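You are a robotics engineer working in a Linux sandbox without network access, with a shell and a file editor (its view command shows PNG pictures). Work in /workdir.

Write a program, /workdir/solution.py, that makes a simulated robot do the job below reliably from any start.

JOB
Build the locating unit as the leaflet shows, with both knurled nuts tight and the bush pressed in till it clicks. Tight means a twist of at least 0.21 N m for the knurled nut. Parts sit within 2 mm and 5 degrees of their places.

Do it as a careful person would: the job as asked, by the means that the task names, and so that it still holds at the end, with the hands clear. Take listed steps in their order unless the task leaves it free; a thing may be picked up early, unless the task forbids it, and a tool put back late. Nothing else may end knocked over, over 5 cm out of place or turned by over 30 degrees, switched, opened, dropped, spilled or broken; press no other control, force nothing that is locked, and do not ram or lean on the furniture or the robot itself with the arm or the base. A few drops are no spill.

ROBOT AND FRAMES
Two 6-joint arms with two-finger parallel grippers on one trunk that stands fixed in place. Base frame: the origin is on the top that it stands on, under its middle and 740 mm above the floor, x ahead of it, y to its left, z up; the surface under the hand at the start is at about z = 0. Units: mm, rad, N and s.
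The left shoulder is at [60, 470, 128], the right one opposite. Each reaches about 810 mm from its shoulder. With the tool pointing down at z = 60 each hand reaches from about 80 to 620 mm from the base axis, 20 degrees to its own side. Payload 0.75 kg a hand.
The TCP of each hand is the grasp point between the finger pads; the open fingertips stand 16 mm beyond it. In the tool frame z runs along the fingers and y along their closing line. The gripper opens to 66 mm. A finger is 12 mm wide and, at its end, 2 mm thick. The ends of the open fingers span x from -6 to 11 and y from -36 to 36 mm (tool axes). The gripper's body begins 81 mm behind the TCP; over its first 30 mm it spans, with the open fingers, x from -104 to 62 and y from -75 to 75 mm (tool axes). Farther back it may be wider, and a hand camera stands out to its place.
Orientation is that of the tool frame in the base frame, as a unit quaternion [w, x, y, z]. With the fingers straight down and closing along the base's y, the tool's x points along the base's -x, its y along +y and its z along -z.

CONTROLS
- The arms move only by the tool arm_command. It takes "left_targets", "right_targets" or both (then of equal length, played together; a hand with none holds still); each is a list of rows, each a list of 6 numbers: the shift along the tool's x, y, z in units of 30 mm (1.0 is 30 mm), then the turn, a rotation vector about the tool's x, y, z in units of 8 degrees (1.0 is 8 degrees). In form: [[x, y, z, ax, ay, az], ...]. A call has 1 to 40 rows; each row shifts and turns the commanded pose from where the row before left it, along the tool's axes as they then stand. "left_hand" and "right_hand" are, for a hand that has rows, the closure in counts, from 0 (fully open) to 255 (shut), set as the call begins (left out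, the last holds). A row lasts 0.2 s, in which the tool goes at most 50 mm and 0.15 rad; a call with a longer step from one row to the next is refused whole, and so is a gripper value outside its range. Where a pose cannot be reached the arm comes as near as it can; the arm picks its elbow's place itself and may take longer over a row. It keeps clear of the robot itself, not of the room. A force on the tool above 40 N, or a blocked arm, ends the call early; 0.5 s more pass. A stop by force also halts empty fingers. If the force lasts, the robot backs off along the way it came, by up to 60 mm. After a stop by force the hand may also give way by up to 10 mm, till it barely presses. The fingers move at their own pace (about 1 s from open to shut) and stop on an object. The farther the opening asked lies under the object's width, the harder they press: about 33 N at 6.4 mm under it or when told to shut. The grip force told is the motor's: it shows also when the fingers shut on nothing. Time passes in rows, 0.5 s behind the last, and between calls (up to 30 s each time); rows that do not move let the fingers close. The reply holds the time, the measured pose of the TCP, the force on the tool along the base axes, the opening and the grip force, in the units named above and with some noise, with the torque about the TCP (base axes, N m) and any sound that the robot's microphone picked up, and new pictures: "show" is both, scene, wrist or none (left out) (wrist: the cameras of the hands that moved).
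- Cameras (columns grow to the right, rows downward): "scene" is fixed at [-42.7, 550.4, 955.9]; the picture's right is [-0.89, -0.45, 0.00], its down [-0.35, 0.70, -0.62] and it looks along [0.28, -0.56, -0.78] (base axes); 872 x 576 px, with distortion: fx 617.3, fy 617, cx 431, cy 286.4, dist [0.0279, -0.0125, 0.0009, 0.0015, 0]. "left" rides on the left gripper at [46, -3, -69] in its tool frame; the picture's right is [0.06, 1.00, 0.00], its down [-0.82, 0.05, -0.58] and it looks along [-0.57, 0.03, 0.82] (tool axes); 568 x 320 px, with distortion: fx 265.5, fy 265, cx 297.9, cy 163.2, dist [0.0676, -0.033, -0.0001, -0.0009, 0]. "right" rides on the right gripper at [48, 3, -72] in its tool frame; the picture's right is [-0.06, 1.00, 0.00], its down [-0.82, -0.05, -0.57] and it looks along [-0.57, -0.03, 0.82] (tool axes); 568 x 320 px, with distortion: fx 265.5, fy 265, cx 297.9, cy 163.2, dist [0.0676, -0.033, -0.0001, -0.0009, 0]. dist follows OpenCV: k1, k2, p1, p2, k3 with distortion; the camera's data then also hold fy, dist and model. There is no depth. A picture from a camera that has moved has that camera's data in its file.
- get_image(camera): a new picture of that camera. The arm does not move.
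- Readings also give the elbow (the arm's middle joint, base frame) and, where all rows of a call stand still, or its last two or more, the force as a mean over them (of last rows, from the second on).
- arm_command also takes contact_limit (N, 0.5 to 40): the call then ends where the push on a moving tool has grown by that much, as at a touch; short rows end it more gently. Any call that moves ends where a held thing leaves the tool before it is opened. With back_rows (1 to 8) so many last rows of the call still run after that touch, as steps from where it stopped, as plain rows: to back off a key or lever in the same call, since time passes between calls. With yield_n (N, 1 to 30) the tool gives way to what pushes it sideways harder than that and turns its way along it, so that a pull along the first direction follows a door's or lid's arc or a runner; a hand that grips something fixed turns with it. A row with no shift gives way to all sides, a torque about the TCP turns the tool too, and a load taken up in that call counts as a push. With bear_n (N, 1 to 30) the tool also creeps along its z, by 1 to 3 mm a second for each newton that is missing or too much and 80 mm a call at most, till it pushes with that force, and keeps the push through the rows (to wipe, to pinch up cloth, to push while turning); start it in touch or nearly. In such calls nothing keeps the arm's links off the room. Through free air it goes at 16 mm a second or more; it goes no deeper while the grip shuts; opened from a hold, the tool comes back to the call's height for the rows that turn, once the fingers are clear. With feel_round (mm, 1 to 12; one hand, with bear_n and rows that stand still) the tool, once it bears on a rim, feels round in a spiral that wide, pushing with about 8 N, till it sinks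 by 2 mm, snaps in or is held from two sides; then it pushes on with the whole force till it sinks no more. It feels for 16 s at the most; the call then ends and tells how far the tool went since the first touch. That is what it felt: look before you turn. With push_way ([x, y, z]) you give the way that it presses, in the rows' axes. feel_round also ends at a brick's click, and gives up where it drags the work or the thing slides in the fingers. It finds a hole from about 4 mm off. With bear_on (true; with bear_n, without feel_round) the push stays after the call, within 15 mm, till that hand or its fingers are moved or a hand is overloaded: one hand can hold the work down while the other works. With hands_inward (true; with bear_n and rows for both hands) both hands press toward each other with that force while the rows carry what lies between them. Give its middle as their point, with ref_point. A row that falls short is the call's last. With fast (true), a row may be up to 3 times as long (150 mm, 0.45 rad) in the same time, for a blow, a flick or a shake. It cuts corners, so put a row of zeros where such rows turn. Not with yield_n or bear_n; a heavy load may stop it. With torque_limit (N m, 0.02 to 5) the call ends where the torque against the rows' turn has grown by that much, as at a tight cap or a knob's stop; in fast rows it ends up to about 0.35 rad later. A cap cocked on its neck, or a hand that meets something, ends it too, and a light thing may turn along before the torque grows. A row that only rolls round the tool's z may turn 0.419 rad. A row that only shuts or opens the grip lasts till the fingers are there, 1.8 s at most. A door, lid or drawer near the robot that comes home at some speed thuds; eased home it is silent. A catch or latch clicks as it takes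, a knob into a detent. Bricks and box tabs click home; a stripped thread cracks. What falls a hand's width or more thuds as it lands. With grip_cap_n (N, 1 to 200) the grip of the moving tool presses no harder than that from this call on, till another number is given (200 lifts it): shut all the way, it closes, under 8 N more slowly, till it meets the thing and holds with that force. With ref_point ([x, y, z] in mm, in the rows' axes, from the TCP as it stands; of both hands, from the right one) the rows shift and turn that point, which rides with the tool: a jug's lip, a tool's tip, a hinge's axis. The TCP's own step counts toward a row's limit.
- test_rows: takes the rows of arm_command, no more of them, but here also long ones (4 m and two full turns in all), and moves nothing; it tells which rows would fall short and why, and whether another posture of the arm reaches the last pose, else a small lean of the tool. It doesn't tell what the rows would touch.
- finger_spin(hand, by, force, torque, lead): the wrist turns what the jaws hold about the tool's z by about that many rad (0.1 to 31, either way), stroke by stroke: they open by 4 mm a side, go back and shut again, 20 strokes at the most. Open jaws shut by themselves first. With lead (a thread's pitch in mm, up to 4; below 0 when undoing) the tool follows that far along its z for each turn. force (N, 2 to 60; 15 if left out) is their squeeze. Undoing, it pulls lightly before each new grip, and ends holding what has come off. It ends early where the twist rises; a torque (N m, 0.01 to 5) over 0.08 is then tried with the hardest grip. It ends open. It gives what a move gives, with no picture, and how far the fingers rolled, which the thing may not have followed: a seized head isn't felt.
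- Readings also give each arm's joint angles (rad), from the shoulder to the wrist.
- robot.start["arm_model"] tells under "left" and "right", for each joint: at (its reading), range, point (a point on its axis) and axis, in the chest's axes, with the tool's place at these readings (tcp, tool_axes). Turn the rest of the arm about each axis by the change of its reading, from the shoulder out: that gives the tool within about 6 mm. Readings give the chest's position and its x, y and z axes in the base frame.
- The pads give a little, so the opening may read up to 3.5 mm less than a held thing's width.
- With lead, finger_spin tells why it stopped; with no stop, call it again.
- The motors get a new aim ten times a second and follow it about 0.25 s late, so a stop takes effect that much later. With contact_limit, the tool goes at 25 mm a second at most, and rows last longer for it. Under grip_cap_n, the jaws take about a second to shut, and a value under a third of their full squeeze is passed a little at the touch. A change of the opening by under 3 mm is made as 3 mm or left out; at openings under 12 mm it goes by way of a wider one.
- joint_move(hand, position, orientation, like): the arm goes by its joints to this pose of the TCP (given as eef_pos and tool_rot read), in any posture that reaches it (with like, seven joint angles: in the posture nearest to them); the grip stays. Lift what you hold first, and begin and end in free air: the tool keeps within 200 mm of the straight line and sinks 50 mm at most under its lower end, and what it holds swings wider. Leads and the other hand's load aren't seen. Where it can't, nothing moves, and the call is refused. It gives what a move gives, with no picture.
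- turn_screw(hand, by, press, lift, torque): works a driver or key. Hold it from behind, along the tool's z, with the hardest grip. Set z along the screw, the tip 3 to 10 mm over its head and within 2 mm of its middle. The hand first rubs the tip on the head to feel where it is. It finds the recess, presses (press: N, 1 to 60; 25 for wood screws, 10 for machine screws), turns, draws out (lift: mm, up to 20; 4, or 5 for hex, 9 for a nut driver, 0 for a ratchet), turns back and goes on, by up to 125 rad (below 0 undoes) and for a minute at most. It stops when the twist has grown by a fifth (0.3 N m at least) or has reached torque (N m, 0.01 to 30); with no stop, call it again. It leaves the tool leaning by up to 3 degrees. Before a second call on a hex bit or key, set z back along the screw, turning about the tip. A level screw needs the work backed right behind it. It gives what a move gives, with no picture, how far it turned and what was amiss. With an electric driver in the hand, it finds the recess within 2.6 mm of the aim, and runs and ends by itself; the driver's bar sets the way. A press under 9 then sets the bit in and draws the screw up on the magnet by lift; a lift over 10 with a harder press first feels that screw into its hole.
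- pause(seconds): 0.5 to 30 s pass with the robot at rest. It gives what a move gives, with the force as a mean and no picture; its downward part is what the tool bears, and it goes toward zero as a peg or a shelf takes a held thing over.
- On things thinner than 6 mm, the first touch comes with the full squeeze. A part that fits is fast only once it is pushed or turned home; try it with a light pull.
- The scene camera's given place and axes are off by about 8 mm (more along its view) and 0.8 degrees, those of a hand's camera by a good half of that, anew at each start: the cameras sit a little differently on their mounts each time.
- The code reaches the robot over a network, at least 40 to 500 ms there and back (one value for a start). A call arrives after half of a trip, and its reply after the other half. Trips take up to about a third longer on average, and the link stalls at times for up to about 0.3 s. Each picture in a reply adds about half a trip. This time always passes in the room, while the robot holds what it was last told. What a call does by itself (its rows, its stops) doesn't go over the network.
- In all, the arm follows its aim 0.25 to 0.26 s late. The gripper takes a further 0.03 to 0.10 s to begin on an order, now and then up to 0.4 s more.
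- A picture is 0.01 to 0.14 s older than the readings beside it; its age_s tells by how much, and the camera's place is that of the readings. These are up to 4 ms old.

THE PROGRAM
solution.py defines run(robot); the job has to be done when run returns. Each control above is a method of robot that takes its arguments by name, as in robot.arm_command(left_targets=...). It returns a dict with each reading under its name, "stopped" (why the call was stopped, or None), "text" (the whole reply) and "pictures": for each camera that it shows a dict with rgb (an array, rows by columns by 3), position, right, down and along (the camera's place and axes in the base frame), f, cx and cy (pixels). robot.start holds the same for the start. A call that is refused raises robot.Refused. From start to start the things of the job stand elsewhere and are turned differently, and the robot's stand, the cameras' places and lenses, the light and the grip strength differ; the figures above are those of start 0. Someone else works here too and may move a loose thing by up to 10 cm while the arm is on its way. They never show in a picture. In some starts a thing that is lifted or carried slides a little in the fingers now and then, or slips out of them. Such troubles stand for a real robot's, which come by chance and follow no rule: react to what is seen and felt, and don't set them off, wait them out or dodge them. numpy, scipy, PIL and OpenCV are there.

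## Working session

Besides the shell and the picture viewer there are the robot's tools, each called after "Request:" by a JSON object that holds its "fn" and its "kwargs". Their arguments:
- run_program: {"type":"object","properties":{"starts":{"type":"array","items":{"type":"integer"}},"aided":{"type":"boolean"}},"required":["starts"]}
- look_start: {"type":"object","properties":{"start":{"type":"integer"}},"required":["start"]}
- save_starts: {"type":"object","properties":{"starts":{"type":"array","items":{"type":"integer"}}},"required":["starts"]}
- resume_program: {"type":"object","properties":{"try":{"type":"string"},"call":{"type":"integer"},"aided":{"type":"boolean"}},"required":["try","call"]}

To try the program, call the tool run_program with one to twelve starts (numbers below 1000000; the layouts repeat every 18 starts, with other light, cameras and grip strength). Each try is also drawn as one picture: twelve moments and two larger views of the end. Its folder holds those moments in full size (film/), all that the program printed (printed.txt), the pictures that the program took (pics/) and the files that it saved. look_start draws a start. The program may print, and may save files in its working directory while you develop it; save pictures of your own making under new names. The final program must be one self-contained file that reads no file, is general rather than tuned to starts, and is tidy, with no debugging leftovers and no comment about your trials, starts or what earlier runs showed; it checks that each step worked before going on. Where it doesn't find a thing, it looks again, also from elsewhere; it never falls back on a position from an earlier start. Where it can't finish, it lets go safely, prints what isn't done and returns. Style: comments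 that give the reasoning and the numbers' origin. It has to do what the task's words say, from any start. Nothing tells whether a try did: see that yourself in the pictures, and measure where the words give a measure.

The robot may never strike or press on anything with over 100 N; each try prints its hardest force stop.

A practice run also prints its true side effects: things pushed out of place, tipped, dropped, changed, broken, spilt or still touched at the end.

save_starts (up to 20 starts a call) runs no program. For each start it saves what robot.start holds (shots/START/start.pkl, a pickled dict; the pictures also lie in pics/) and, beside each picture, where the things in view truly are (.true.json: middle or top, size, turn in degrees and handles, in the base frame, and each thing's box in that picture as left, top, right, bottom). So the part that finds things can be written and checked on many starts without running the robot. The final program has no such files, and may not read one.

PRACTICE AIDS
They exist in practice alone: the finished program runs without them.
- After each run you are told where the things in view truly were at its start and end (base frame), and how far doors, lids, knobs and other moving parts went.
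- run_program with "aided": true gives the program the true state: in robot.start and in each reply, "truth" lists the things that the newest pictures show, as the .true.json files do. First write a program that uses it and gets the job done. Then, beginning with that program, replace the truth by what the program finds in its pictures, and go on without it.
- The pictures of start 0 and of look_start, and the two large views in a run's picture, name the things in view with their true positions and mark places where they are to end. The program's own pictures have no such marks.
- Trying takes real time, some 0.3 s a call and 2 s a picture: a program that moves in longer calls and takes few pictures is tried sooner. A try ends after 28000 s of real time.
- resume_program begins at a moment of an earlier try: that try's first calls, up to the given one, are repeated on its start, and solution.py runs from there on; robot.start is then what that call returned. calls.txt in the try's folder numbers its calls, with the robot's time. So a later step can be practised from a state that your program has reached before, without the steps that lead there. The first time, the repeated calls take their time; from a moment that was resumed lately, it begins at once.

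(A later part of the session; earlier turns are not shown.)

View /workdir/runs/019_start40/film.png

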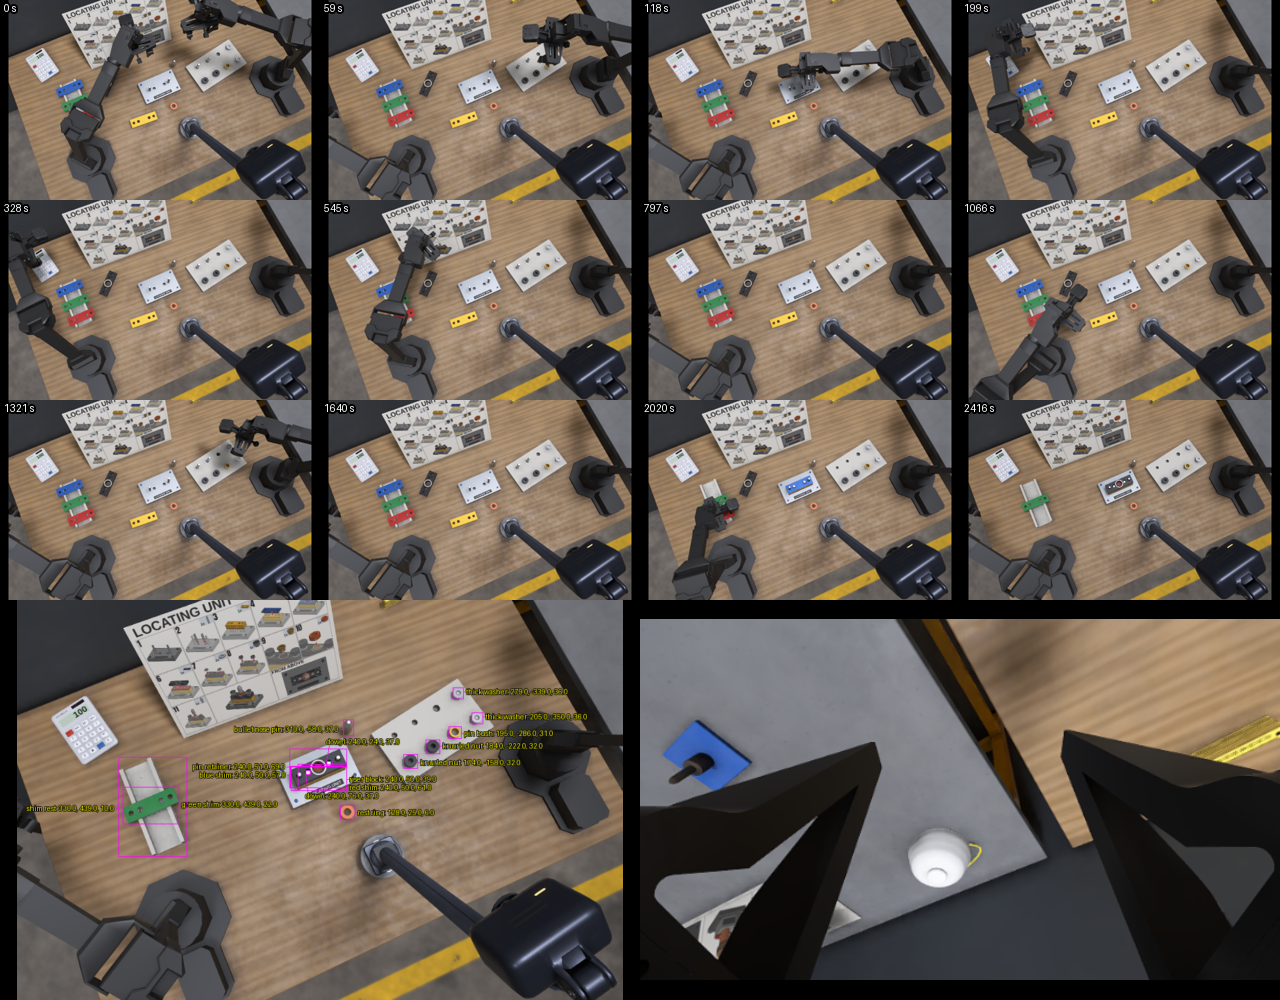

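View /workdir/runs/019_start47/film.png

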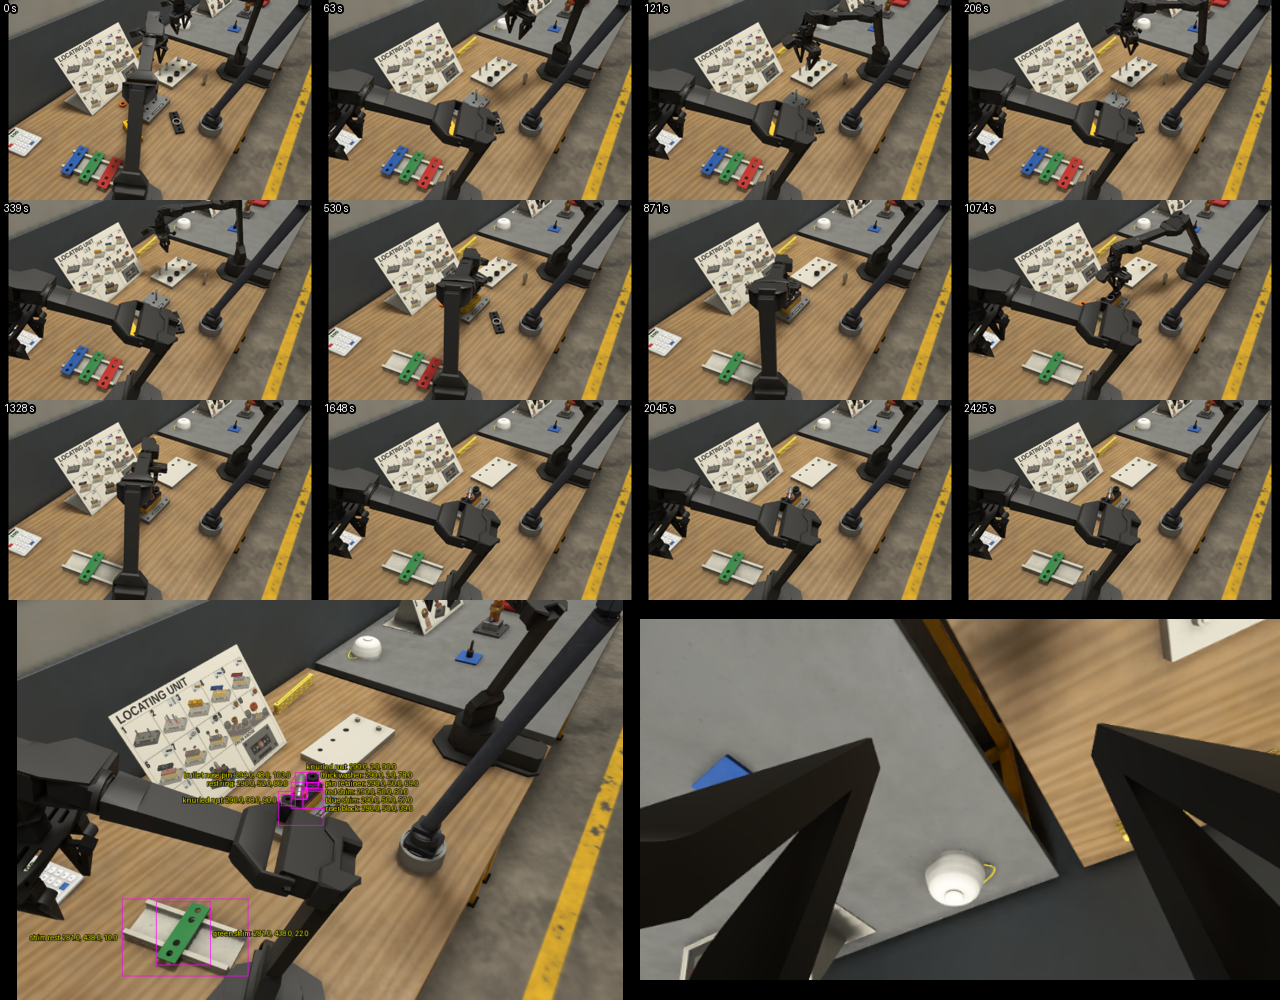

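```bash
cd /workdir && wc -l src/*.py && sed -n 1,330p src/g_job.py
```

```text
   113 src/a_geometry.py
   215 src/b_shapes.py
   218 src/c_vision.py
   339 src/d_world.py
   301 src/e_arm.py
   169 src/f_plan.py
   642 src/g_job.py
  1997 total
# ---------------------------------------------------------------------------------------------- finding things

WANTED = {kind: 2 if kind in ('nut', 'washer', 'dowel') else 1 for kind in LANDMARKS + PARTS}
# The cells that a hand can reach, leaning by up to 65 degrees; behind the arms' feet the top ends.
REACH = np.min([np.linalg.norm((CELLS - SHOULDER[hand])[..., :2], axis=2) for hand in HANDS], axis=0)
WORK_AREA = (REACH > 120) & (REACH < 700) & (CELLS[..., 0] > np.where(abs(CELLS[..., 1]) < 400, -60, 100))
# The job takes some 20 minutes. After twice that, trying on is unlikely to help.
TIME_LIMIT = 2400


class Bench:
    """Both arms and what is known of the top in front of them."""

    def __init__(self, robot):
        self.world = World()
        self.arms = [Arm(robot, self.world, hand) for hand in HANDS]
        self.last_seen = {}

    @property
    def base(self):
        return self.world.all('base')[0]

    def use(self, arm):
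        """One arm works at a time, with the other out of its way."""
        if max(each.reply['time_s'] for each in self.arms) > TIME_LIMIT:
            raise Stuck('it has taken too long')
        for other in self.arms:
            if other is not arm:
                other.park()
        return arm

    def missing(self, kinds):
        return [kind for kind in kinds if len(self.world.all(kind)) < WANTED[kind]]

    def lose(self, part):
        self.last_seen[part.kind] = part.pose[:3, 3]
        self.world.drop(part)

    def view_from(self, arm, tools):
        """A view from the first of these poses that the arm can get to; or None."""
        for tool in itertools.islice(tools, 3):
            try:
                return self.use(arm).travel(tool, opening=66, look=True)
            except Trouble:
                for each in self.arms:
                    each.regain_track()
        return None

    def views_of(self, place, distance, tilt, turns, leeway=40):
        """Views of a place, taken as they are asked for: one for each turn of the nearer hand, then of the other."""
        for arm in sorted(self.arms, key=lambda arm: np.linalg.norm(SHOULDER[arm.hand] - place) + 0.2 * np.linalg.norm(arm.aim[:3, 3] - place)):
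            for turn in turns:
                view = self.view_from(arm, arm.viewpoints(place, distance, tilt, turn, leeway))
                if view:
                    self.orient(view)
                    yield view

    def orient(self, view):
        """Corrects the arm's errors on the things that stand fast, and gives those that it saw."""
        found = [landmark for landmark in self.world.all('base') + self.world.all('board') if self.world.track(view, landmark)]
        self.world.note_bare_top(view)
        return found

    def discover(self, view, kinds, astray=False):
        for kind in kinds:
            while self.missing([kind]) and (find := self.world.search(view, kind, astray)):
                self.world.enter(kind, *find)
                t, m = self.world.all(kind)[-1], find[0]  # dbg
                print(f'    found {kind} {t.pose[:3, 3].round()} up {t.shape.own[2, 2]:.1f} aslant {find[2] is ASLANT} q {m.quality:.2f} r {m.rims:.2f} c {m.colour:.2f} seen {m.seen:.2f} d {m.pose[2, 3]:.0f}')  # dbg

    def overlook(self):
        """Finds the big things from a height that clears the leaflet, wherever it stands."""
        for (swing, radius), arm in itertools.product(((50, 380), (30, 380), (65, 340), (45, 460), (10, 320), (40, 240)), self.arms[::-1]):
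            if not self.missing(LANDMARKS):
                break
            turn = rot_z(swing * DEG * (1 if arm.hand == 'right' else -1))
            tool = pose(SHOULDER[arm.hand] + turn @ (radius, 0, 210), turn @ rot_y(-12 * DEG) @ DOWN)
            view = self.view_from(arm, [tool])
            if view:
                view = arm.find_fingers(view)
                self.orient(view)
                self.discover(view, LANDMARKS)

    def calibrate(self, arm):
        """Finds the arm's errors from views of the base, or else of the board, and its camera's mount from its fingers."""
        seen = 0
        for landmark in self.world.all('base') + self.world.all('board'):
            for distance, tilt, turn in ((300, 15, 0), (250, 30, -65), (230, 5, -130), (230, 20, 0), (250, 30, 65), (230, 5, 130), (260, 15, -20)):
                view = self.view_from(arm, arm.viewpoints(landmark.pose[:3, 3] + (0, 0, BASE_TOP), distance, tilt, turn, 20))
                if view and landmark in self.orient(arm.find_fingers(view)):
                    seen += 1
                elif view:
                    # A false fit may have misled the filter, so it is made less sure of itself.
                    self.world.fade(arm.joints, 1, np.full(6, 1.2 * DEG))
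                    for thing in self.world.loose(LANDMARKS):
                        self.world.fade(thing, 1, spread(8, 0, 0, 1.5))
            if seen >= 4:
                return

    def survey(self, kinds, near, turn, astray):
        """Looks where these kinds can be, first near a place, until none is missing or all has been seen."""
        cells = CELLS.reshape(-1, 3)
        fitting = np.any([list(map(bool, self.world.postures(kind, cells[:, :2], astray))) for kind in kinds], axis=0)
        unseen, weight = WORK_AREA & fitting.reshape(WORK_AREA.shape), np.exp(-np.linalg.norm(CELLS - near, axis=2) / 250)
        views = 0
        while self.missing(kinds) and unseen.any() and views < 25:
            farthest = min(450, *map(sight, self.missing(kinds)))
            place = cells[(cv2.GaussianBlur(unseen * weight, (0, 0), 3) * unseen).argmax()]
            unseen &= np.linalg.norm(CELLS - place, axis=2) > 65
            for view in itertools.islice(self.views_of(place + (0, 0, 20), 0.68 * farthest, 20, [turn], 160), 1):
                self.world.review(view)
                self.discover(view, kinds, astray)
                unseen &= ~self.world.shown(view, farthest)
                views += 1

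    def confirm(self, kinds):
        """Looks from other sides at the parts that were seen only once."""
        for part in self.world.loose(kinds):
            views = self.views_of(apply(part.pose, part.shape.skin.mean(0)), 210, 30, (70, -70))
            while part.credit == 1 and (view := next(views, None)):
                self.world.review(view)

    def find(self, kinds, near, astray=False):
        """Searches in rounds, each from another side; the later ones also take parts that aren't where they are kept."""
        for turn, anywhere in ((0, astray), (80, astray), (-80, True), (140, True)):
            self.survey(kinds, near, turn, anywhere)
            self.confirm([kind for kind in kinds if kind in PARTS])

    def prepare(self):
        """Calibrates both arms and finds everything, so that no hand comes low near something unknown."""
        for arm in self.arms:
            arm.regain_track()
            arm.follow(arm.upright_path(arm.aim, 330))
        self.overlook()
        self.find(['base', 'board'], np.array([300, 0, 0]))
        if self.missing(['base', 'board']):
            raise Stuck('the base plate and the parts board were not both found')
        for arm in self.arms:
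            self.calibrate(arm)
        self.find(ON_BOARD, self.world.all('board')[0].pose[:3, 3])
        self.find([kind for kind in PARTS if kind not in ON_BOARD], self.base.pose[:3, 3])


# ---------------------------------------------------------------------------------------------- the job

# How well a part's pose in the hand is known before a picture of it.
IN_HAND = np.array([0.8, 0.4, 0.8, 0.6 * DEG, 0.8 * DEG, 0.6 * DEG])
# A nut starts on the thread 9 mm over its seat and goes down by 1.5 mm a turn. By the count of its turns it meets the
# washer with 0.2 to 0.4 mm to go; LAST_TURN leaves a margin on that.
THREAD, PITCH, LAST_TURN = 9.0, 1.5, 1.1
# Twists as read, which is with some 0.06 N m of friction. Over SEATED the nut bears on its washer. It is turned to the
# higher of TIGHT; the lower, still well over the 0.21 N m asked, will do where the fingers slip first.
SEATED, TIGHT = 0.16, (0.33, 0.38)
# The fingers open this wide round a nut, so as not to turn it back, though the hand wanders by some mm as it rolls.
ROUND_NUT = 50


class Step:
    """A part's seat in the base's frame, and the heights of its underside where it first and last can catch."""

    def __init__(self, kind, y, seat, entry, snag=None):
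        self.kind, self.entry, self.part, self.done = kind, entry, None, False
        self.seat = pose((0, y, seat), rot_z(np.pi / 2))
        # A held part's height is known to some 3 mm; halfway down from its last snag it is surely past it.
        self.inside = seat + np.clip(((snag or entry) - seat) / 2, 3.5, 8)
        # How low it is carried. A nut stops on its thread; the bush would roll out of the grip under a long push.
        self.last = {'nut': entry - 3.5, 'bush': entry - 8}.get(kind, seat - 1.5)
        self.rise = 0.0    # of a nut: how far it has yet to go


def leaflet_steps(side):
    """The leaflet's order; the green shim is spare. Of each pair, the one on the given side comes first."""
    plates = (('riser', 24), ('blue shim', 54), ('red shim', 59), ('retainer', 62))
    return ([Step('dowel', y * DOWEL_Y, 4, BASE_TOP) for y in (side, -side)]
            + [Step(kind, 0, seat, STUD_TOP, 69) for kind, seat in plates]
            + [Step('washer', y * STUD_Y, 76, STUD_TOP) for y in (side, -side)]
            + [Step('nut', y * STUD_Y, 80, STUD_TOP) for y in (side, -side)]
            + [Step('bush', 0, 63, 76), Step('ring', 0, 80, 80), Step('pin', 0, 65, 92, 80)])


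class Job(Bench):
    def __init__(self, robot):
        super().__init__(robot)
        self.steps = leaflet_steps(1)

    def prepare(self):
        """Pairs are begun on the side away from the parts board, so that no part is carried over its twin."""
        super().prepare()
        self.steps = leaflet_steps(1 if apply(inverse(self.base.pose), self.world.all('board')[0].pose[:3, 3])[1] < 0 else -1)

    def fitted(self, kind):
        return next(step.part for step in self.steps if step.kind == kind)

    def seat(self, step):
        """Where a part belongs. The last three line up with the retainer, which has some play on the dowels."""
        shift = self.fitted('retainer').local[:2, 3] if step.kind in ('bush', 'ring', 'pin') else (0, 0)
        return self.base.pose @ pose((*shift, 0)) @ step.seat

    def orient_on_unit(self, view):
        for thing in [self.base] + [step.part for step in self.steps if step.done][-4:]:
            self.world.track(view, thing)

    # ---- taking and setting down

    def close_look(self, arm, part, hold, distance, opening):
        """A pose over a hold. A camera that leans low would look past the part from there, so it backs off instead."""
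        tool = part.pose @ hold
        up = min(distance, 15 / max(-tool[2, 0], 0.01))
        behind = raised(tool, up) @ pose((0, 0, up - distance))
        fits = ease(arm.hand, arm.reading_for(behind)) > 0 and arm.room(behind, opening, self.world.solids(without=[part])) > 5
        return arm.within_reach(behind if fits else raised(tool, distance))

    def take(self, part, plan):
        """Picks a part up, with two close looks at it on the way, as someone may have moved it."""
        arm, grip = self.use(plan.arm), plan.grip
        frame = part.shape.own @ pose(rotation=rot_z(plan.take_turn))
        hold = frame @ grip.tool(plan.lean)
        arm.tried.append(part.pose @ hold)
        for distance in (90, 40):
            target = self.close_look(arm, part, hold, distance, grip.opening)
            view = arm.travel(target, opening=grip.opening, look=True) if distance == 90 else arm.approach(target, look=True)
            self.world.fade(part, 1, spread(1, 0, 0, 1))
            if self.world.turned_over(view, part):
                raise Trouble('it is upside down')
            if not self.world.track(view, part) and self.world.in_sight(view, part):
                self.lose(part)
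                raise Trouble('it is not where it was')
        arm.learn()
        arm.approach(raised(part.pose @ hold, 25), beyond=17)
        arm.learn()
        arm.glide(part.pose @ hold)
        arm.follow([], opening=0)
        arm.follow([])
        arm.grip = grip
        if not arm.holding:
            self.lose(part)
            arm.follow([], opening=min(max(arm.width + 8, grip.opening), 66))
            raise Trouble('the fingers have not closed on it')
        # The fingers have centred the part and squared it to themselves; along them it is where it was.
        meant = inverse(grip.tool(plan.lean))
        slip = between(meant, inverse(arm.tool.pose) @ part.pose @ frame) * (1, 0, 1, 0, 1, 0)
        self.world.put(part, moved(meant, slip), np.zeros(6), arm.tool)
        self.world.fade(part, 1, IN_HAND, grip.pinch)
        arm.held, arm.bias, part.shape = part, np.zeros(6), SHAPES[part.kind]
        arm.glide(raised(arm.aim, 25))
        self.check_hold(arm, arm.glide(arm.within_reach(raised(arm.aim, 20)), 8, look=True))

    def check_hold(self, arm, view):
        if not arm.holding:
            raise Trouble('it has slipped out')
        self.world.track_held(arm.mask(view, outline_only=True), arm.held, arm.grip.pinch)

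    @staticmethod
    def tool_for(arm, place):
        """The tool's pose that brings the held part to a place."""
        return place @ inverse(arm.held.local)

    def set_down(self, arm, place):
        """Puts the held part on the top. One that is laid on its side may roll, so it has to be found again."""
        part = arm.held
        self.check_hold(arm, arm.travel(arm.within_reach(raised(self.tool_for(arm, place), 30)), look=True))
        arm.approach(raised(self.tool_for(arm, place), 8))
        arm.learn()
        arm.glide(raised(self.tool_for(arm, place), -1.5), 2)
        arm.follow([], opening=arm.grip.width + 12)
        arm.held = None
        self.world.put(part, pose((*part.pose[:2, 3], 0), rot_z(heading(part.pose[:3, 0]))), spread(2, 0.3, 0.2, 3))
        if place[2, 2] < 0.9:
            self.lose(part)
        arm.glide(arm.within_reach(raised(arm.aim, 40)), 6)

    def put_aside(self, arm):
        """Sets the held part down on a free spot, upright if the hand can do that."""
        part, solids = arm.held, self.world.solids(without=[arm.held])
        ways = [shape.own @ pose(rotation=rot_z(turn)) for shape in [part.shape] + TOPPLED.get(part.kind, []) for turn in (0, np.pi)]
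        turns = heading(part.pose[:3, 0]) + np.array([0, 30, -30, 60, -60, 90]) * DEG
        for way, spot, turn in itertools.product(ways, free_spots(self.world, part, arm.aim[:3, 3])[:150], turns):
            place = pose(spot, rot_z(turn)) @ way
            tool = self.tool_for(arm, place)
            if (min(ease(arm.hand, arm.reading_for(raised(tool, up))) for up in (0, 45)) > 0.1
                    and arm.room(raised(tool, 5), arm.width + PLAY, solids) > 1):
                return self.set_down(arm, place)
        raise Trouble(f'there is no room to set the {part.kind} down')

    @staticmethod
    def withdraw(arm, opening, **options):
        """Opens the hand and lifts it into free air."""
        if opening:
            arm.follow([], opening=opening)
        view = arm.glide(arm.within_reach(raised(arm.aim, 35)), 5, **options)
        arm.regain_track()
        return view

    # ---- putting a part in

    def watch(self, arm, view):
        """Measures the held part and the unit in one view."""
        self.check_hold(arm, view)
        self.orient_on_unit(view)

    def mouth(self, step):
        """How far beside its seat a part has to enter. The pin first passes the ring, which lies loose on the bush."""
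        return (self.fitted('ring').pose - self.seat(step))[:2, 3] if step.kind == 'pin' else np.zeros(2)

    def insert(self, arm, step, turn):
        """Lines the held part up over its seat and lowers it in; each new try feels farther around."""
        part, level = arm.held, step.seat[2, 3]

        def seat(height, aside=(0, 0)):
            return self.tool_for(arm, pose((*aside, height - level)) @ self.seat(step) @ pose(rotation=rot_z(turn)))

        self.watch(arm, arm.travel(arm.within_reach(seat(step.entry + 35)), look=True))
        arm.learn()
        arm.tried.append(seat(level))
        for radius in (1.5, 2.5, 2.5, 4):
            # Each move ends about a millimetre off by chance; the chamfers take up to 1.5 mm.
            for allowed in (0.7, 0.9, 1.1, 1.3, 1.5):
                self.watch(arm, arm.approach(seat(step.entry + 5, self.mouth(step)), look=True))
                arm.learn()
                miss = between(seat(step.entry + 5, self.mouth(step)) @ part.local, part.pose)
                print(f'    over the seat, off by {miss[:3].round(2)} mm {(miss[3:] / DEG).round(2)} deg', self.mouth(step).round(1))  # dbg
                if np.linalg.norm(miss[:2]) < allowed and np.linalg.norm(miss[3:]) < 1.5 * DEG:
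                    break
            # The part is let go a little early where the fingers would meet the unit.
            solids, last = self.world.solids(without=[part]), step.last
            while arm.room(seat(last), arm.width + 1, solids) < 0.8 and last < step.entry:
                last += 0.5
            self.lower(arm, step, seat, last, radius)
            if step.kind == 'pin':
                self.world.fade(self.fitted('ring'), 1, spread(2, 0, 0, 0))
```

```bash
cd /workdir && sed -n 331,900p src/g_job.py
```

```text
            self.watch(arm, arm.look())
            miss = between(self.seat(step) @ pose(rotation=rot_z(turn)), part.pose)
            print(f'    end: part at {miss.round(3)}')  # dbg
            # Nothing guides the ring; any other part that is this low is on its stud or in its hole.
            low = miss[2] + level < (step.entry - 3.5 if step.kind == 'bush' else max(last + 5, step.inside))
            if low and np.linalg.norm(miss[:2]) < (1.5 if step.kind == 'ring' else radius + 2):
                return
            arm.glide(raised(arm.aim, step.entry + 12 - (arm.aim @ part.local)[2, 3]))
        raise Trouble('it does not go in')

    def lower(self, arm, step, seat, last, radius):
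        """Lowers the held part in stages to a last height, or as far as it will go."""
        part, mouth = arm.held, self.mouth(step)
        aside = mouth

        def caught(lag=3.5):
            """The arm is soft, so a part that catches shows as the hand staying behind."""
            return part.pose[2, 3] > max(height + lag, step.inside)

        for height in [*np.arange(step.entry - 5, last + 2, -10), last]:
            arm.glide(seat(height, aside))
            print(f'    lowered to {height:.1f}, lag {part.pose[2, 3] - height:.2f}, off {between(seat(height, aside) @ part.local, part.pose)[:2].round(2)}', arm.reply[arm.hand + '_contact_force'])  # dbg
            # The bush has so little play that it catches every other time, and too near this height to tell.
            if step.kind == 'bush' and height > step.last:
                self.wiggle(arm, 1.3)
                print(f'    wiggled anyway, lag {part.pose[2, 3] - height:.2f}')  # dbg
            # A slender part would only swing in the fingers if it were dragged about.
            for size in () if step.kind in SLENDER else (1.5, 2.5):
                if caught():
                    self.wiggle(arm, size)
                    print(f'    wiggled, lag {part.pose[2, 3] - height:.2f}')  # dbg
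            # Failing that, it is lifted and tried at places around.
            for place in [aside + radius * np.array([np.cos(a), np.sin(a)]) for a in np.array([0, 3, 1, 4, 2, 5]) * np.pi / 3]:
                if caught():
                    aside, clear = place, part.pose[2, 3] + 4
                    arm.follow(arm.line(arm.aim, raised(arm.aim, clear - height), 4) + arm.line(seat(clear + 1, aside), seat(height, aside), 3))
                    print(f'    pecked at {aside.round(1)}, lag {part.pose[2, 3] - height:.2f}')  # dbg
            if caught(5):
                return
            if mouth.any():
                aside, mouth = aside - mouth, np.zeros(2)
                arm.glide(seat(height - 2, aside))

    @staticmethod
    def wiggle(arm, radius):
        """Circles the tool while it bears lightly, so that the part's chamfer finds the hole."""
        centre = arm.aim
        poses = [pose(radius * np.array([np.cos(a), np.sin(a), 0])) @ centre for a in np.arange(9) * np.pi / 4]
        arm.follow([arm.reading_for(each) for each in poses + [centre]])

    def leave_on_unit(self, arm, step):
        step.part, arm.held = arm.held, None
        step.rise = THREAD if step.kind == 'nut' else 0.0
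        self.world.put(step.part, raised(step.seat, step.rise), spread(0.5, 1, 1, 0.5), self.base)

    def rise_of(self, step, view):
        """How high a part sits over its seat: 0 once a view shows it down, and None if it isn't there at all."""
        part, depth, hanging = step.part, step.entry - step.seat[2, 3], []
        ways = [(raised(step.seat, rise), spread(0.6, 3, 2, 0.7), 0.1 * (rise == 0)) for rise in np.arange(0, depth + 6, 6)]
        if step.kind == 'bush':
            # It may also lie cocked in the mouth of its hole, with its middle 4 mm over that.
            ways += [(pose((0, 0, step.entry + 4), rot_z(way) @ rot_y(tilt * DEG) @ rot_z(np.pi / 2 - way)) @ pose((0, 0, -8.5)), spread(2, 2, 8, 1), -0.05)
                     for tilt in (18, 36) for way in np.arange(8) * np.pi / 4]
        for view in itertools.chain([view] if view else [], self.views_of(self.seat(step)[:3, 3] + (0, 0, depth / 2), 175, 35, (60, -60))):
            self.orient_on_unit(view)
            found = []
            for local, deviations, favour in ways:
                self.world.put(part, local, deviations, self.base)
                match = self.world.match(view, part)
                if match.convincing:
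                    found.append((match.merit + favour, view.camera.pose @ match.pose))
            if found:
                where = max(found, key=lambda entry: entry[0])[1]
                miss = between(self.seat(step), where)
                print('    seated at', miss[:3].round(2), (miss[3:] / DEG).round(1))  # dbg
                # One view tells the height to some 2 mm, while a part that has caught hangs 6 mm high or more.
                # The bush only has to stand straight in its hole, as it is yet to be pressed.
                if miss[2] < (7.5 if step.kind == 'bush' else 4) and np.linalg.norm(miss[3:5]) < 4 * DEG:
                    self.world.put(part, step.seat, spread(1 if step.kind == 'ring' else 0.4, 1.5 if step.kind == 'bush' else 0.2, 1 if step.kind == 'dowel' else 0.3, 0.5), self.base)
                    self.world.track(view, part)
                    return 0.0
                hanging.append(inverse(self.base.pose) @ where)
            else:  # dbg
                print('    not seen on its seat')  # dbg
            if len(hanging) == 2:
                self.world.put(part, hanging[1], spread(1, 2, 2, 1), self.base)
                return max(hanging[1][2, 3] - step.seat[2, 3], 4)
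        self.world.put(part, step.seat, spread(0.5, 1, 1, 0.5), self.base)
        return None

    def check_seat(self, step, view=None, allowed=0.0):
        """Makes sure that a part has gone down. One that hangs too high counts as loose again."""
        part, rise = step.part, self.rise_of(step, view)
        if rise is not None and rise <= allowed:
            return rise
        step.part = None
        if rise is None:
            self.lose(part)
            raise Trouble('it is not on its seat')
        self.world.put(part, part.pose, spread(1, 2, 2, 1))
        raise Trouble('it has not gone down')

    # ---- work on a part that is in

    def best_tool(self, step, hold, roll):
        """An arm and its pose for work on a seated part, given the tool's pose on it."""
        solids, options = self.world.solids(without=[step.part]), []
        leans = [0] if step.kind == 'nut' else np.arange(0, 31, 3) * DEG
        for arm, lean, turn in itertools.product(self.arms, leans, np.arange(0, 360, 10) * DEG):
            out = heading(self.seat(step)[:2, 3] - SHOULDER[arm.hand][:2])
            tool = pose(self.seat(step)[:3, 3], rot_z(out) @ rot_y(-lean) @ rot_z(turn)) @ hold
            readings = np.array([arm.reading_for(raised(tool, up)) for up in (0, 26)])
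            margin = ease(arm.hand, readings).min()
            if margin > 0:
                away = np.linalg.norm(arm.aim[:3, 3] - tool[:3, 3]) > 150
                cost = lean / (3 * DEG) + abs(readings[0, 5] - roll) + 2 * away + 4 * max(0, 0.25 - margin)
                options.append((cost + 15 * max(0, BENT + 0.1 - readings[0, 2]), arm, tool))
        for _, arm, tool in sorted(options, key=lambda option: option[0]):
            if arm.room(raised(tool, 3), ROUND_NUT if step.kind == 'nut' else 19, solids) > 2:
                return self.use(arm), tool
        raise Trouble('no hand reaches it on the unit')

    @staticmethod
    def come_over(arm, tool, opening):
        """Brings the open hand down on a pose, from wherever it is."""
        if np.linalg.norm(arm.aim[:2, 3] - tool[:2, 3]) > 6 or abs(arm.reading_for(tool) - arm.goal).max() > 0.4:
            arm.travel(arm.within_reach(raised(tool, 35)), opening=opening)
        arm.approach(raised(tool, 5), opening=opening)
        arm.learn()

    @staticmethod
    def spin(arm, step):
        """One stroke on a nut, with the full grip, as it works its way out of a light one. Tells whether it is tight."""
        start, free = arm.joints.reading[5], (step.rise - LAST_TURN) * 2 * np.pi / PITCH
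        if free > 0.3:
            with suppress(Trouble):
                arm.roll(min(start + free, STROKE), wait=2, opening=0, torque_limit=0.15)
        else:
            arm.follow([], opening=0)
        # On the washer the twist grows by 1 N m a radian, and from about 0.4 N m on the fingers roll off the nut.
        # A stop on torque comes too late for that, so the twist is read after each small turn.
        twists, bearing = [0, arm.twist], 0
        while arm.goal[5] < STROKE + (0.1 if bearing else -0.01) and bearing < 7 and np.mean(twists[-2:]) < TIGHT[1]:
            if arm.width < GRIPS['nut'][0] - 3.5:
                break
            arm.roll(arm.goal[5] + (0.05 if bearing or twists[-1] > SEATED else 0.14), wait=0)
            twists.append(arm.twist)
            bearing += bearing > 0 or np.mean(twists[-2:]) > SEATED + 0.06
            print(f'    twist {arm.twist:.2f} q6 {arm.joints.reading[5]:.3f} w {arm.width}')  # dbg
        turned = (arm.joints.reading[5] - start) / (2 * np.pi)
        step.rise = 0 if max(twists) > SEATED + 0.06 else max(step.rise - turned * PITCH, 0)
        print(f'    spun: twist {arm.twist:.2f} q6 {arm.joints.reading[5]:.2f} w {arm.width} rise {step.rise:.2f}')  # dbg
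        if arm.width < GRIPS['nut'][0] - 6:
            raise Trouble('the fingers have lost it')
        return np.convolve(twists, (0.5, 0.5)).max() > TIGHT[0]

    def regrip(self, arm, step):
        """Opens on a nut, rolls back and looks at it. Tells whether the hand is still well placed for a stroke."""
        arm.relax(self.seat(step) @ self.nut_hold(step))
        view = arm.roll(-STROKE, wait=3, opening=ROUND_NUT, look=True)
        arm.learn()
        self.orient_on_unit(view)
        self.world.put(step.part, raised(step.seat, step.rise), spread(0.4, 2.5, 0.7, 0.5), self.base)
        # A nut that is plainly higher than its turns suggest has been late to take on the thread.
        found = self.world.match(view, step.part).convincing  # dbg
        if self.world.track(view, step.part) and between(step.seat, step.part.local)[2] > step.rise + 3:
            step.rise = between(step.seat, step.part.local)[2] - 2
        miss = between(arm.tool.pose, self.seat(step) @ self.nut_hold(step))
        print(f'    stroke: found {found} nut at {between(step.seat, step.part.local).round(2)} tool miss {miss[:3].round(1)}')  # dbg
        return np.linalg.norm(miss[:2]) < 5 and abs(miss[2]) < 4.5

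    @staticmethod
    def nut_hold(step):
        """The fingertips end 4 mm over the nut's foot, so that the pads cover its knurl."""
        return pose((0, 0, step.rise + 20), DOWN)

    def tighten(self, step, arm):
        """Screws a nut down, stroke by stroke; an arm that has just put it on makes the first."""
        for _ in range(14):
            if not arm:
                arm, tool = self.best_tool(step, self.nut_hold(step), -STROKE)
                self.come_over(arm, tool, ROUND_NUT)
                arm.glide(tool)
                arm.relax(tool)
            if self.spin(arm, step):
                # The twist has shown that it is there, whether or not a view does.
                if self.rise_of(step, self.withdraw(arm, ROUND_NUT, look=True)):
                    raise Trouble('it has got tight over its seat')
                return
            if not arm.on_track:
                self.withdraw(arm, ROUND_NUT)
                arm = None
            elif not self.regrip(arm, step):
                arm = None
        raise Trouble('it does not get tight')

    @property
    def clicked(self):
        return any(sound in arm.heard for arm in self.arms for sound in ('snap', 'click'))

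    def press(self, step):
        """Presses on the bush's flange with the tips of the fingers until it snaps in, which takes some 26 N."""
        # Each 3 mm past the touch add some 4 N. Should friction in the reading bring the robot's force stop too
        # early, longer strides carry a little past it.
        for stride in (3, 9, 18):
            if self.clicked:
                return
            arm, tool = self.best_tool(step, pose((0, 0, 17), DOWN) @ pose((-3, 0, -15.5)), 0)
            self.come_over(arm, raised(tool, 6), 19.5)
            with suppress(Trouble):
                for depth in range(0, 40, stride):
                    arm.glide(raised(tool, -depth), stride / 2 if depth else 2)
                    print('    press', depth, (arm.tool.pose[:3, 3] - tool[:3, 3]).round(2), arm.reply[arm.hand + '_contact_force'], arm.heard)  # dbg
                    if self.clicked:
                        break
                arm.glide(raised(tool, 10), 5)
            self.withdraw(arm, None)
        if not self.clicked:
            raise Trouble('it has not clicked')

    # ---- the steps

    def fetch(self, step):
        """Brings a part to its seat and gives the arm that holds it there; or None if it was set down on the way."""
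        if self.missing([step.kind]):
            self.find([step.kind], self.last_seen.get(step.kind, self.base.pose[:3, 3]), astray=True)
        if self.missing([step.kind]):
            raise Stuck(f'a {step.kind} was not found')
        place, depth = self.seat(step), step.entry - step.seat[2, 3]
        # Where a dropped part leaves the fingers no room, they may graze what is beside it; the arm is soft.
        for least_room in (3, 0, -3):
            plans = {part: plan_for(self.world, self.arms, part, place, depth, least_room) for part in self.world.loose([step.kind])}
            part, plan = min(plans.items(), key=lambda entry: entry[1].cost)
            if plan.arm:
                break
        else:
            self.lose(part)
            raise Trouble('no hand can take it as it seems to lie')
        print(f'  {step.kind}: {plan.arm.hand} arm, lean {plan.lean / DEG:.0f}, cost {plan.cost:.1f}, shift {plan.grip.pinch[0, 3]}', '' if plan.place is place else 'by way of the top')  # dbg
        self.take(part, plan)
        if plan.place is not place:
            return self.set_down(plan.arm, plan.place @ pose(rotation=rot_z(plan.put_turn)))
        self.insert(plan.arm, step, plan.put_turn)
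        self.leave_on_unit(plan.arm, step)
        return plan.arm

    def finish(self, step, arm):
        """Checks a part that has been put in, and tightens or presses it. The arm, if any, still holds it."""
        if step.kind == 'nut':
            if not arm:
                step.rise = max(self.check_seat(step, allowed=THREAD + 3) - 2, 0)
            self.tighten(step, arm)
        else:
            self.check_seat(step, arm and self.withdraw(arm, arm.grip.width + 12, look=True))
        if step.kind == 'bush':
            self.press(step)
        step.done = True

    def recover(self, step=None):
        """After trouble, brings each hand into free air with nothing in it."""
        for arm in self.arms:
            if arm.held and not arm.holding:
                # What slips out over its seat may well have dropped into it.
                if step and np.linalg.norm((arm.held.pose - self.seat(step))[:2, 3]) < 8:
                    self.leave_on_unit(arm, step)
                else:
                    self.lose(arm.held)
                    arm.held = None
            if arm.aim[2, 3] < 160 or not arm.on_track:
                self.withdraw(arm, None if arm.held else min(arm.width + 10, 66))
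            if arm.held:
                self.put_aside(arm)

    def do(self, step):
        troubled = False
        for arm in self.arms:
            arm.tried = []
        for _ in range(16):
            try:
                if troubled:
                    self.recover(step)
                troubled = False
                arm = None if step.part else self.fetch(step)
                if step.part:
                    return self.finish(step, arm)
            except Trouble as trouble:
                print(f'{step.kind}: {trouble}')
                troubled = True
        raise Stuck(f'the {step.kind} could not be fitted')

    def leave(self):
        """Sets down what is held and takes both hands out of the way."""
        for _ in range(3):
            try:
                self.recover()
                for arm in self.arms:
                    arm.park()
                return
            except Trouble as trouble:
                print(f'Clearing the hands: {trouble}')


def run(robot):
    job = Job(robot)
    try:
        job.prepare()
        for step in job.steps:
            job.do(step)
        print('The locating unit is built.')
    except (Trouble, Stuck) as reason:
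        print(f'Stopped, as {reason}. Not done:', ', '.join(step.kind for step in job.steps if not step.done))
    job.leave()
```

```bash
cd /workdir && ls runs/019_start40/pics | head -12; ls runs/019_start40/pics | wc -l; cat runs/019_start40/pics/$(ls runs/019_start40/pics | grep json | sed -n 6p); echo; awk '{print $1,$2,$4}' runs/019_start40/calls.txt | awk 'NR%6==0' | head -60 | tr '\n' ';'; cat dev/harness.py
```

```text
000_left.json
000_left.png
000_right.json
000_right.png
000_scene.json
000_scene.png
008_right.json
008_right.png
011_left.json
011_left.png
015_right.json
015_right.png
492
{"position": [336.2, -302.5, 395.9], "right": [-0.52, 0.8533, -0.0393], "down": [0.5515, 0.3705, 0.7474], "along": [0.6523, 0.367, -0.6633], "f": 265.5, "cx": 297.9, "cy": 163.2, "fy": 265.0, "dist": [0.0676, -0.033, -0.0001, -0.0009, 0], "model": "radial", "age_s": 0.039}
6 14.0 arm_command;12 48.1 arm_command;18 79.8 arm_command;24 113.1 arm_command;30 142.9 arm_command;36 157.3 arm_command;42 175.7 arm_command;48 223.5 arm_command;54 292.4 arm_command;60 346.6 arm_command;66 407.9 joint_move;72 458.3 arm_command;78 505.1 arm_command;84 559.4 arm_command;90 636.8 arm_command;96 683.5 arm_command;102 743.2 arm_command;108 774.5 joint_move;114 806.4 arm_command;120 857.0 arm_command;126 916.3 arm_command;132 972.0 arm_command;138 1007.9 arm_command;144 1041.1 arm_command;150 1079.2 arm_command;156 1114.3 arm_command;162 1144.4 arm_command;168 1188.2 arm_command;174 1239.5 arm_command;180 1284.0 arm_command;186 1330.3 arm_command;192 1371.2 arm_command;198 1416.6 arm_command;204 1473.1 arm_command;210 1511.5 arm_command;216 1563.2 arm_command;222 1615.4 arm_command;228 1659.9 arm_command;234 1706.8 arm_command;240 1748.3 arm_command;246 1790.8 arm_command;252 1819.8 arm_command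;258 1834.2 arm_command;264 1846.3 arm_command;270 1864.1 arm_command;276 1881.1 arm_command;282 1897.5 arm_command;288 1918.5 arm_command;294 1932.0 arm_command;300 1945.6 arm_command;306 1954.1 arm_command;312 1976.1 arm_command;318 1991.0 arm_command;324 2001.8 arm_command;330 2018.5 arm_command;336 2032.5 arm_command;342 2045.2 arm_command;348 2059.7 arm_command;354 2072.6 arm_command;360 2087.3 arm_command;"""dev harness: logs every call, draws overlays, keeps checkpoints for resume_program"""
import os, re, sys, time, pickle, traceback, builtins
os.environ['OMP_NUM_THREADS']='1'
import numpy as np, cv2
import S, dbg, cfg
cv2.setNumThreads(1)
try:
    import threadpoolctl; threadpoolctl.threadpool_limits(1)
except Exception: pass
G=dict(n=0,job=None,view=None,truth={},t=0,out='.')
def pack(r):
    r=dict(r)
    if 'pictures' in r: r['pictures']={k:dict(p,rgb=cv2.imencode('.png',p['rgb'])[1]) for k,p in r['pictures'].items()}
    return r
def unpack(r):
    r=dict(r)
    if 'pictures' in r: r['pictures']={k:dict(p,rgb=cv2.imdecode(p['rgb'],1)) for k,p in r['pictures'].items()}
    return r
def load(folder):
    out=[]
    with open(folder+'/log.pkl','rb') as f:
        while True:
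            try: out.append(pickle.load(f))
            except Exception: return out
def flush_view():
    if G['view'] is None or G['job'] is None: return
    n,v=G['view']; G['view']=None; W=G['job'].world; cam=v.camera.pose; items=[]
    for t in W.things:
        if t.kind and len(t.shape.fixed_edges): items.append((t.shape,S.inverse(cam)@t.pose,(0,255,0) if t.parent is not None and t.parent.kind is None else (255,0,255),W.solids(cam,[t])))
    im=dbg.overlay(S,v,items,2); cv2.putText(im,str(n),(6,24),0,.8,(255,255,0),2)
    os.makedirs(G['out']+'/ov',exist_ok=True); cv2.imwrite(f"{G['out']}/ov/{n:04d}.jpg",im[:,:,::-1],[1,88])
class Proxy:
    def __init__(s,robot):
        s._r=robot; s.start=robot.start; s.Refused=robot.Refused; s._f=open('log.pkl','ab'); s._log('start',{},robot.start)
    def _log(s,name,kw,r):
        pickle.dump((G['n'],name,kw,pack(r) if isinstance(r,dict) else r),s._f); s._f.flush()
        if isinstance(r,dict):
            G['t']=r.get('time_s',G['t']); G['last']=r
            if r.get('truth'): G['truth']=r['truth']
    def __getattr__(s,name):
        def call(**kw):
            flush_view(); G['n']+=1
            try: r=getattr(s._r,name)(**kw)
            except s.Refused as e: s._log(name,kw,str(e)); print('REFUSED',name,e); raise
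            s._log(name,kw,r)
            odd=[l for l in r['text'].split('\n') if not re.match(r'(time_s|left|right|chest|truth|stops so far)',l)]
            if (odd or r.get('stopped')) and name!='test_rows': print('   !!',name,r.get('stopped'),' / '.join(odd)[:400])
            return r
        return call
    def __reduce__(s): return (type(None),())
class Replay(Proxy):
    def __init__(s,log,n=0):
        s._l={e[0]:e for e in log}; s.start=unpack(log[0][3]); s.Refused=type('Refused',(Exception,),{}); G['n']=n
    def __getattr__(s,name):
        def call(**kw):
            flush_view(); G['n']+=1
            if G['n'] not in s._l or s._l[G['n']][1]!=name: raise SystemExit(f"replay ends at {G['n']}")
            r=s._l[G['n']][3]
            if isinstance(r,str): raise s.Refused(r)
            if kw.get('show')=='wrist' and not r['pictures']: raise SystemExit(f"replay diverges at {G['n']}")
            G['t']=r.get('time_s',G['t']); G['last']=r
            if r.get('truth'): G['truth']=r['truth']
            return unpack(r)
        return call
def checkpoint(tag):
    job=G['job']; os.makedirs(G['out']+'/ck',exist_ok=True)
    for a in job.arms: a.reply={k:v for k,v in a.reply.items() if k!='pictures'}
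    pickle.dump(job,open(f"{G['out']}/ck/{G['n']}.pkl",'wb')); print('== checkpoint',tag)
def fresh(t):
    sh=t.shape
    if sh.by_hue: return S.ON_WOOD[S.TOPPLED[t.kind][0]]
    if isinstance(sh,S.Toppled): return min(S.TOPPLED[t.kind],key=lambda x:abs(x.own[2,2]-sh.own[2,2]))
    if t.kind=='dowel' and t.parent is None and abs(t.pose[2,3]-5)<2: return S.KEPT['dowel','board'][0]
    return S.SHAPES[t.kind]
def restore(path,robot):
    job=pickle.load(open(path,'rb'))
    for a in job.arms: a.robot=robot
    for t in job.world.things:
        if t.kind: t.shape=fresh(t)
    G['job']=job; return job
def truth_of(kind):
    T=G['truth']; T=T.get('things',[]) if isinstance(T,dict) else T
    return [(t['centre'],t['yaw'],t['tilt'],t['foot_top_z']) for t in T if t['name']==dbg.NAMES.get(kind,kind)]
def report(job,start):
    T=dbg.truths(start%18); out=[]
    for t in job.world.things:
        if t.kind and t.kind!='rails':
            tt=T.get(dbg.NAMES.get(t.kind,t.kind))
            e=min((t.pose[:3,3]-(*x['centre'][:2],x['foot_top_z'][0]) for x in tt),key=np.linalg.norm) if tt else None
            out.append(f"{t.kind}{'@' if e is None else ' '}{','.join('%.0f'%x for x in (t.pose[:3,3] if e is None else e))}")
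    print(' ',' | '.join(out),'MISSING',job.missing(S.WANTED))
    for a in job.arms: print(' ',a.hand,np.degrees(a.joints.offsets).round(1),a.camera.local[:3,3].round(1))
def install():
    if G.get('installed'): return
    G['installed']=True
    real=builtins.print
    vf=open(G['out']+'/verbose.txt','a')
    def stamped(*a,**k):
        s=' '.join(map(str,a)); real(f"[{G['n']} {G['t']:.0f}s]",s,file=vf,flush=True)
        if G.get('loud') or not s.startswith((' ','==')): real(f"[{G['n']}]",s[:200 if 'Traceback' not in s else 3000],flush=True)
    S.print=stamped; globals()['print']=stamped
    view=S.Arm._view
    def _view(s,r): v=view(s,r); G['view']=(G['n'],v); return v
    S.Arm._view=_view
    init=S.Job.__init__
    def _init(s,r): init(s,r); G['job']=s
    S.Job.__init__=_init
    cfg.install(sys.modules[__name__])
def run(robot):
    install(); G['start']=int(os.getcwd().split('start')[-1].split('_')[0]); t0=time.process_time()
    try: cfg.main(sys.modules[__name__],Proxy(robot))
    except Exception: print(traceback.format_exc())
    flush_view(); print('cpu %.0f s'%(time.process_time()-t0))
```

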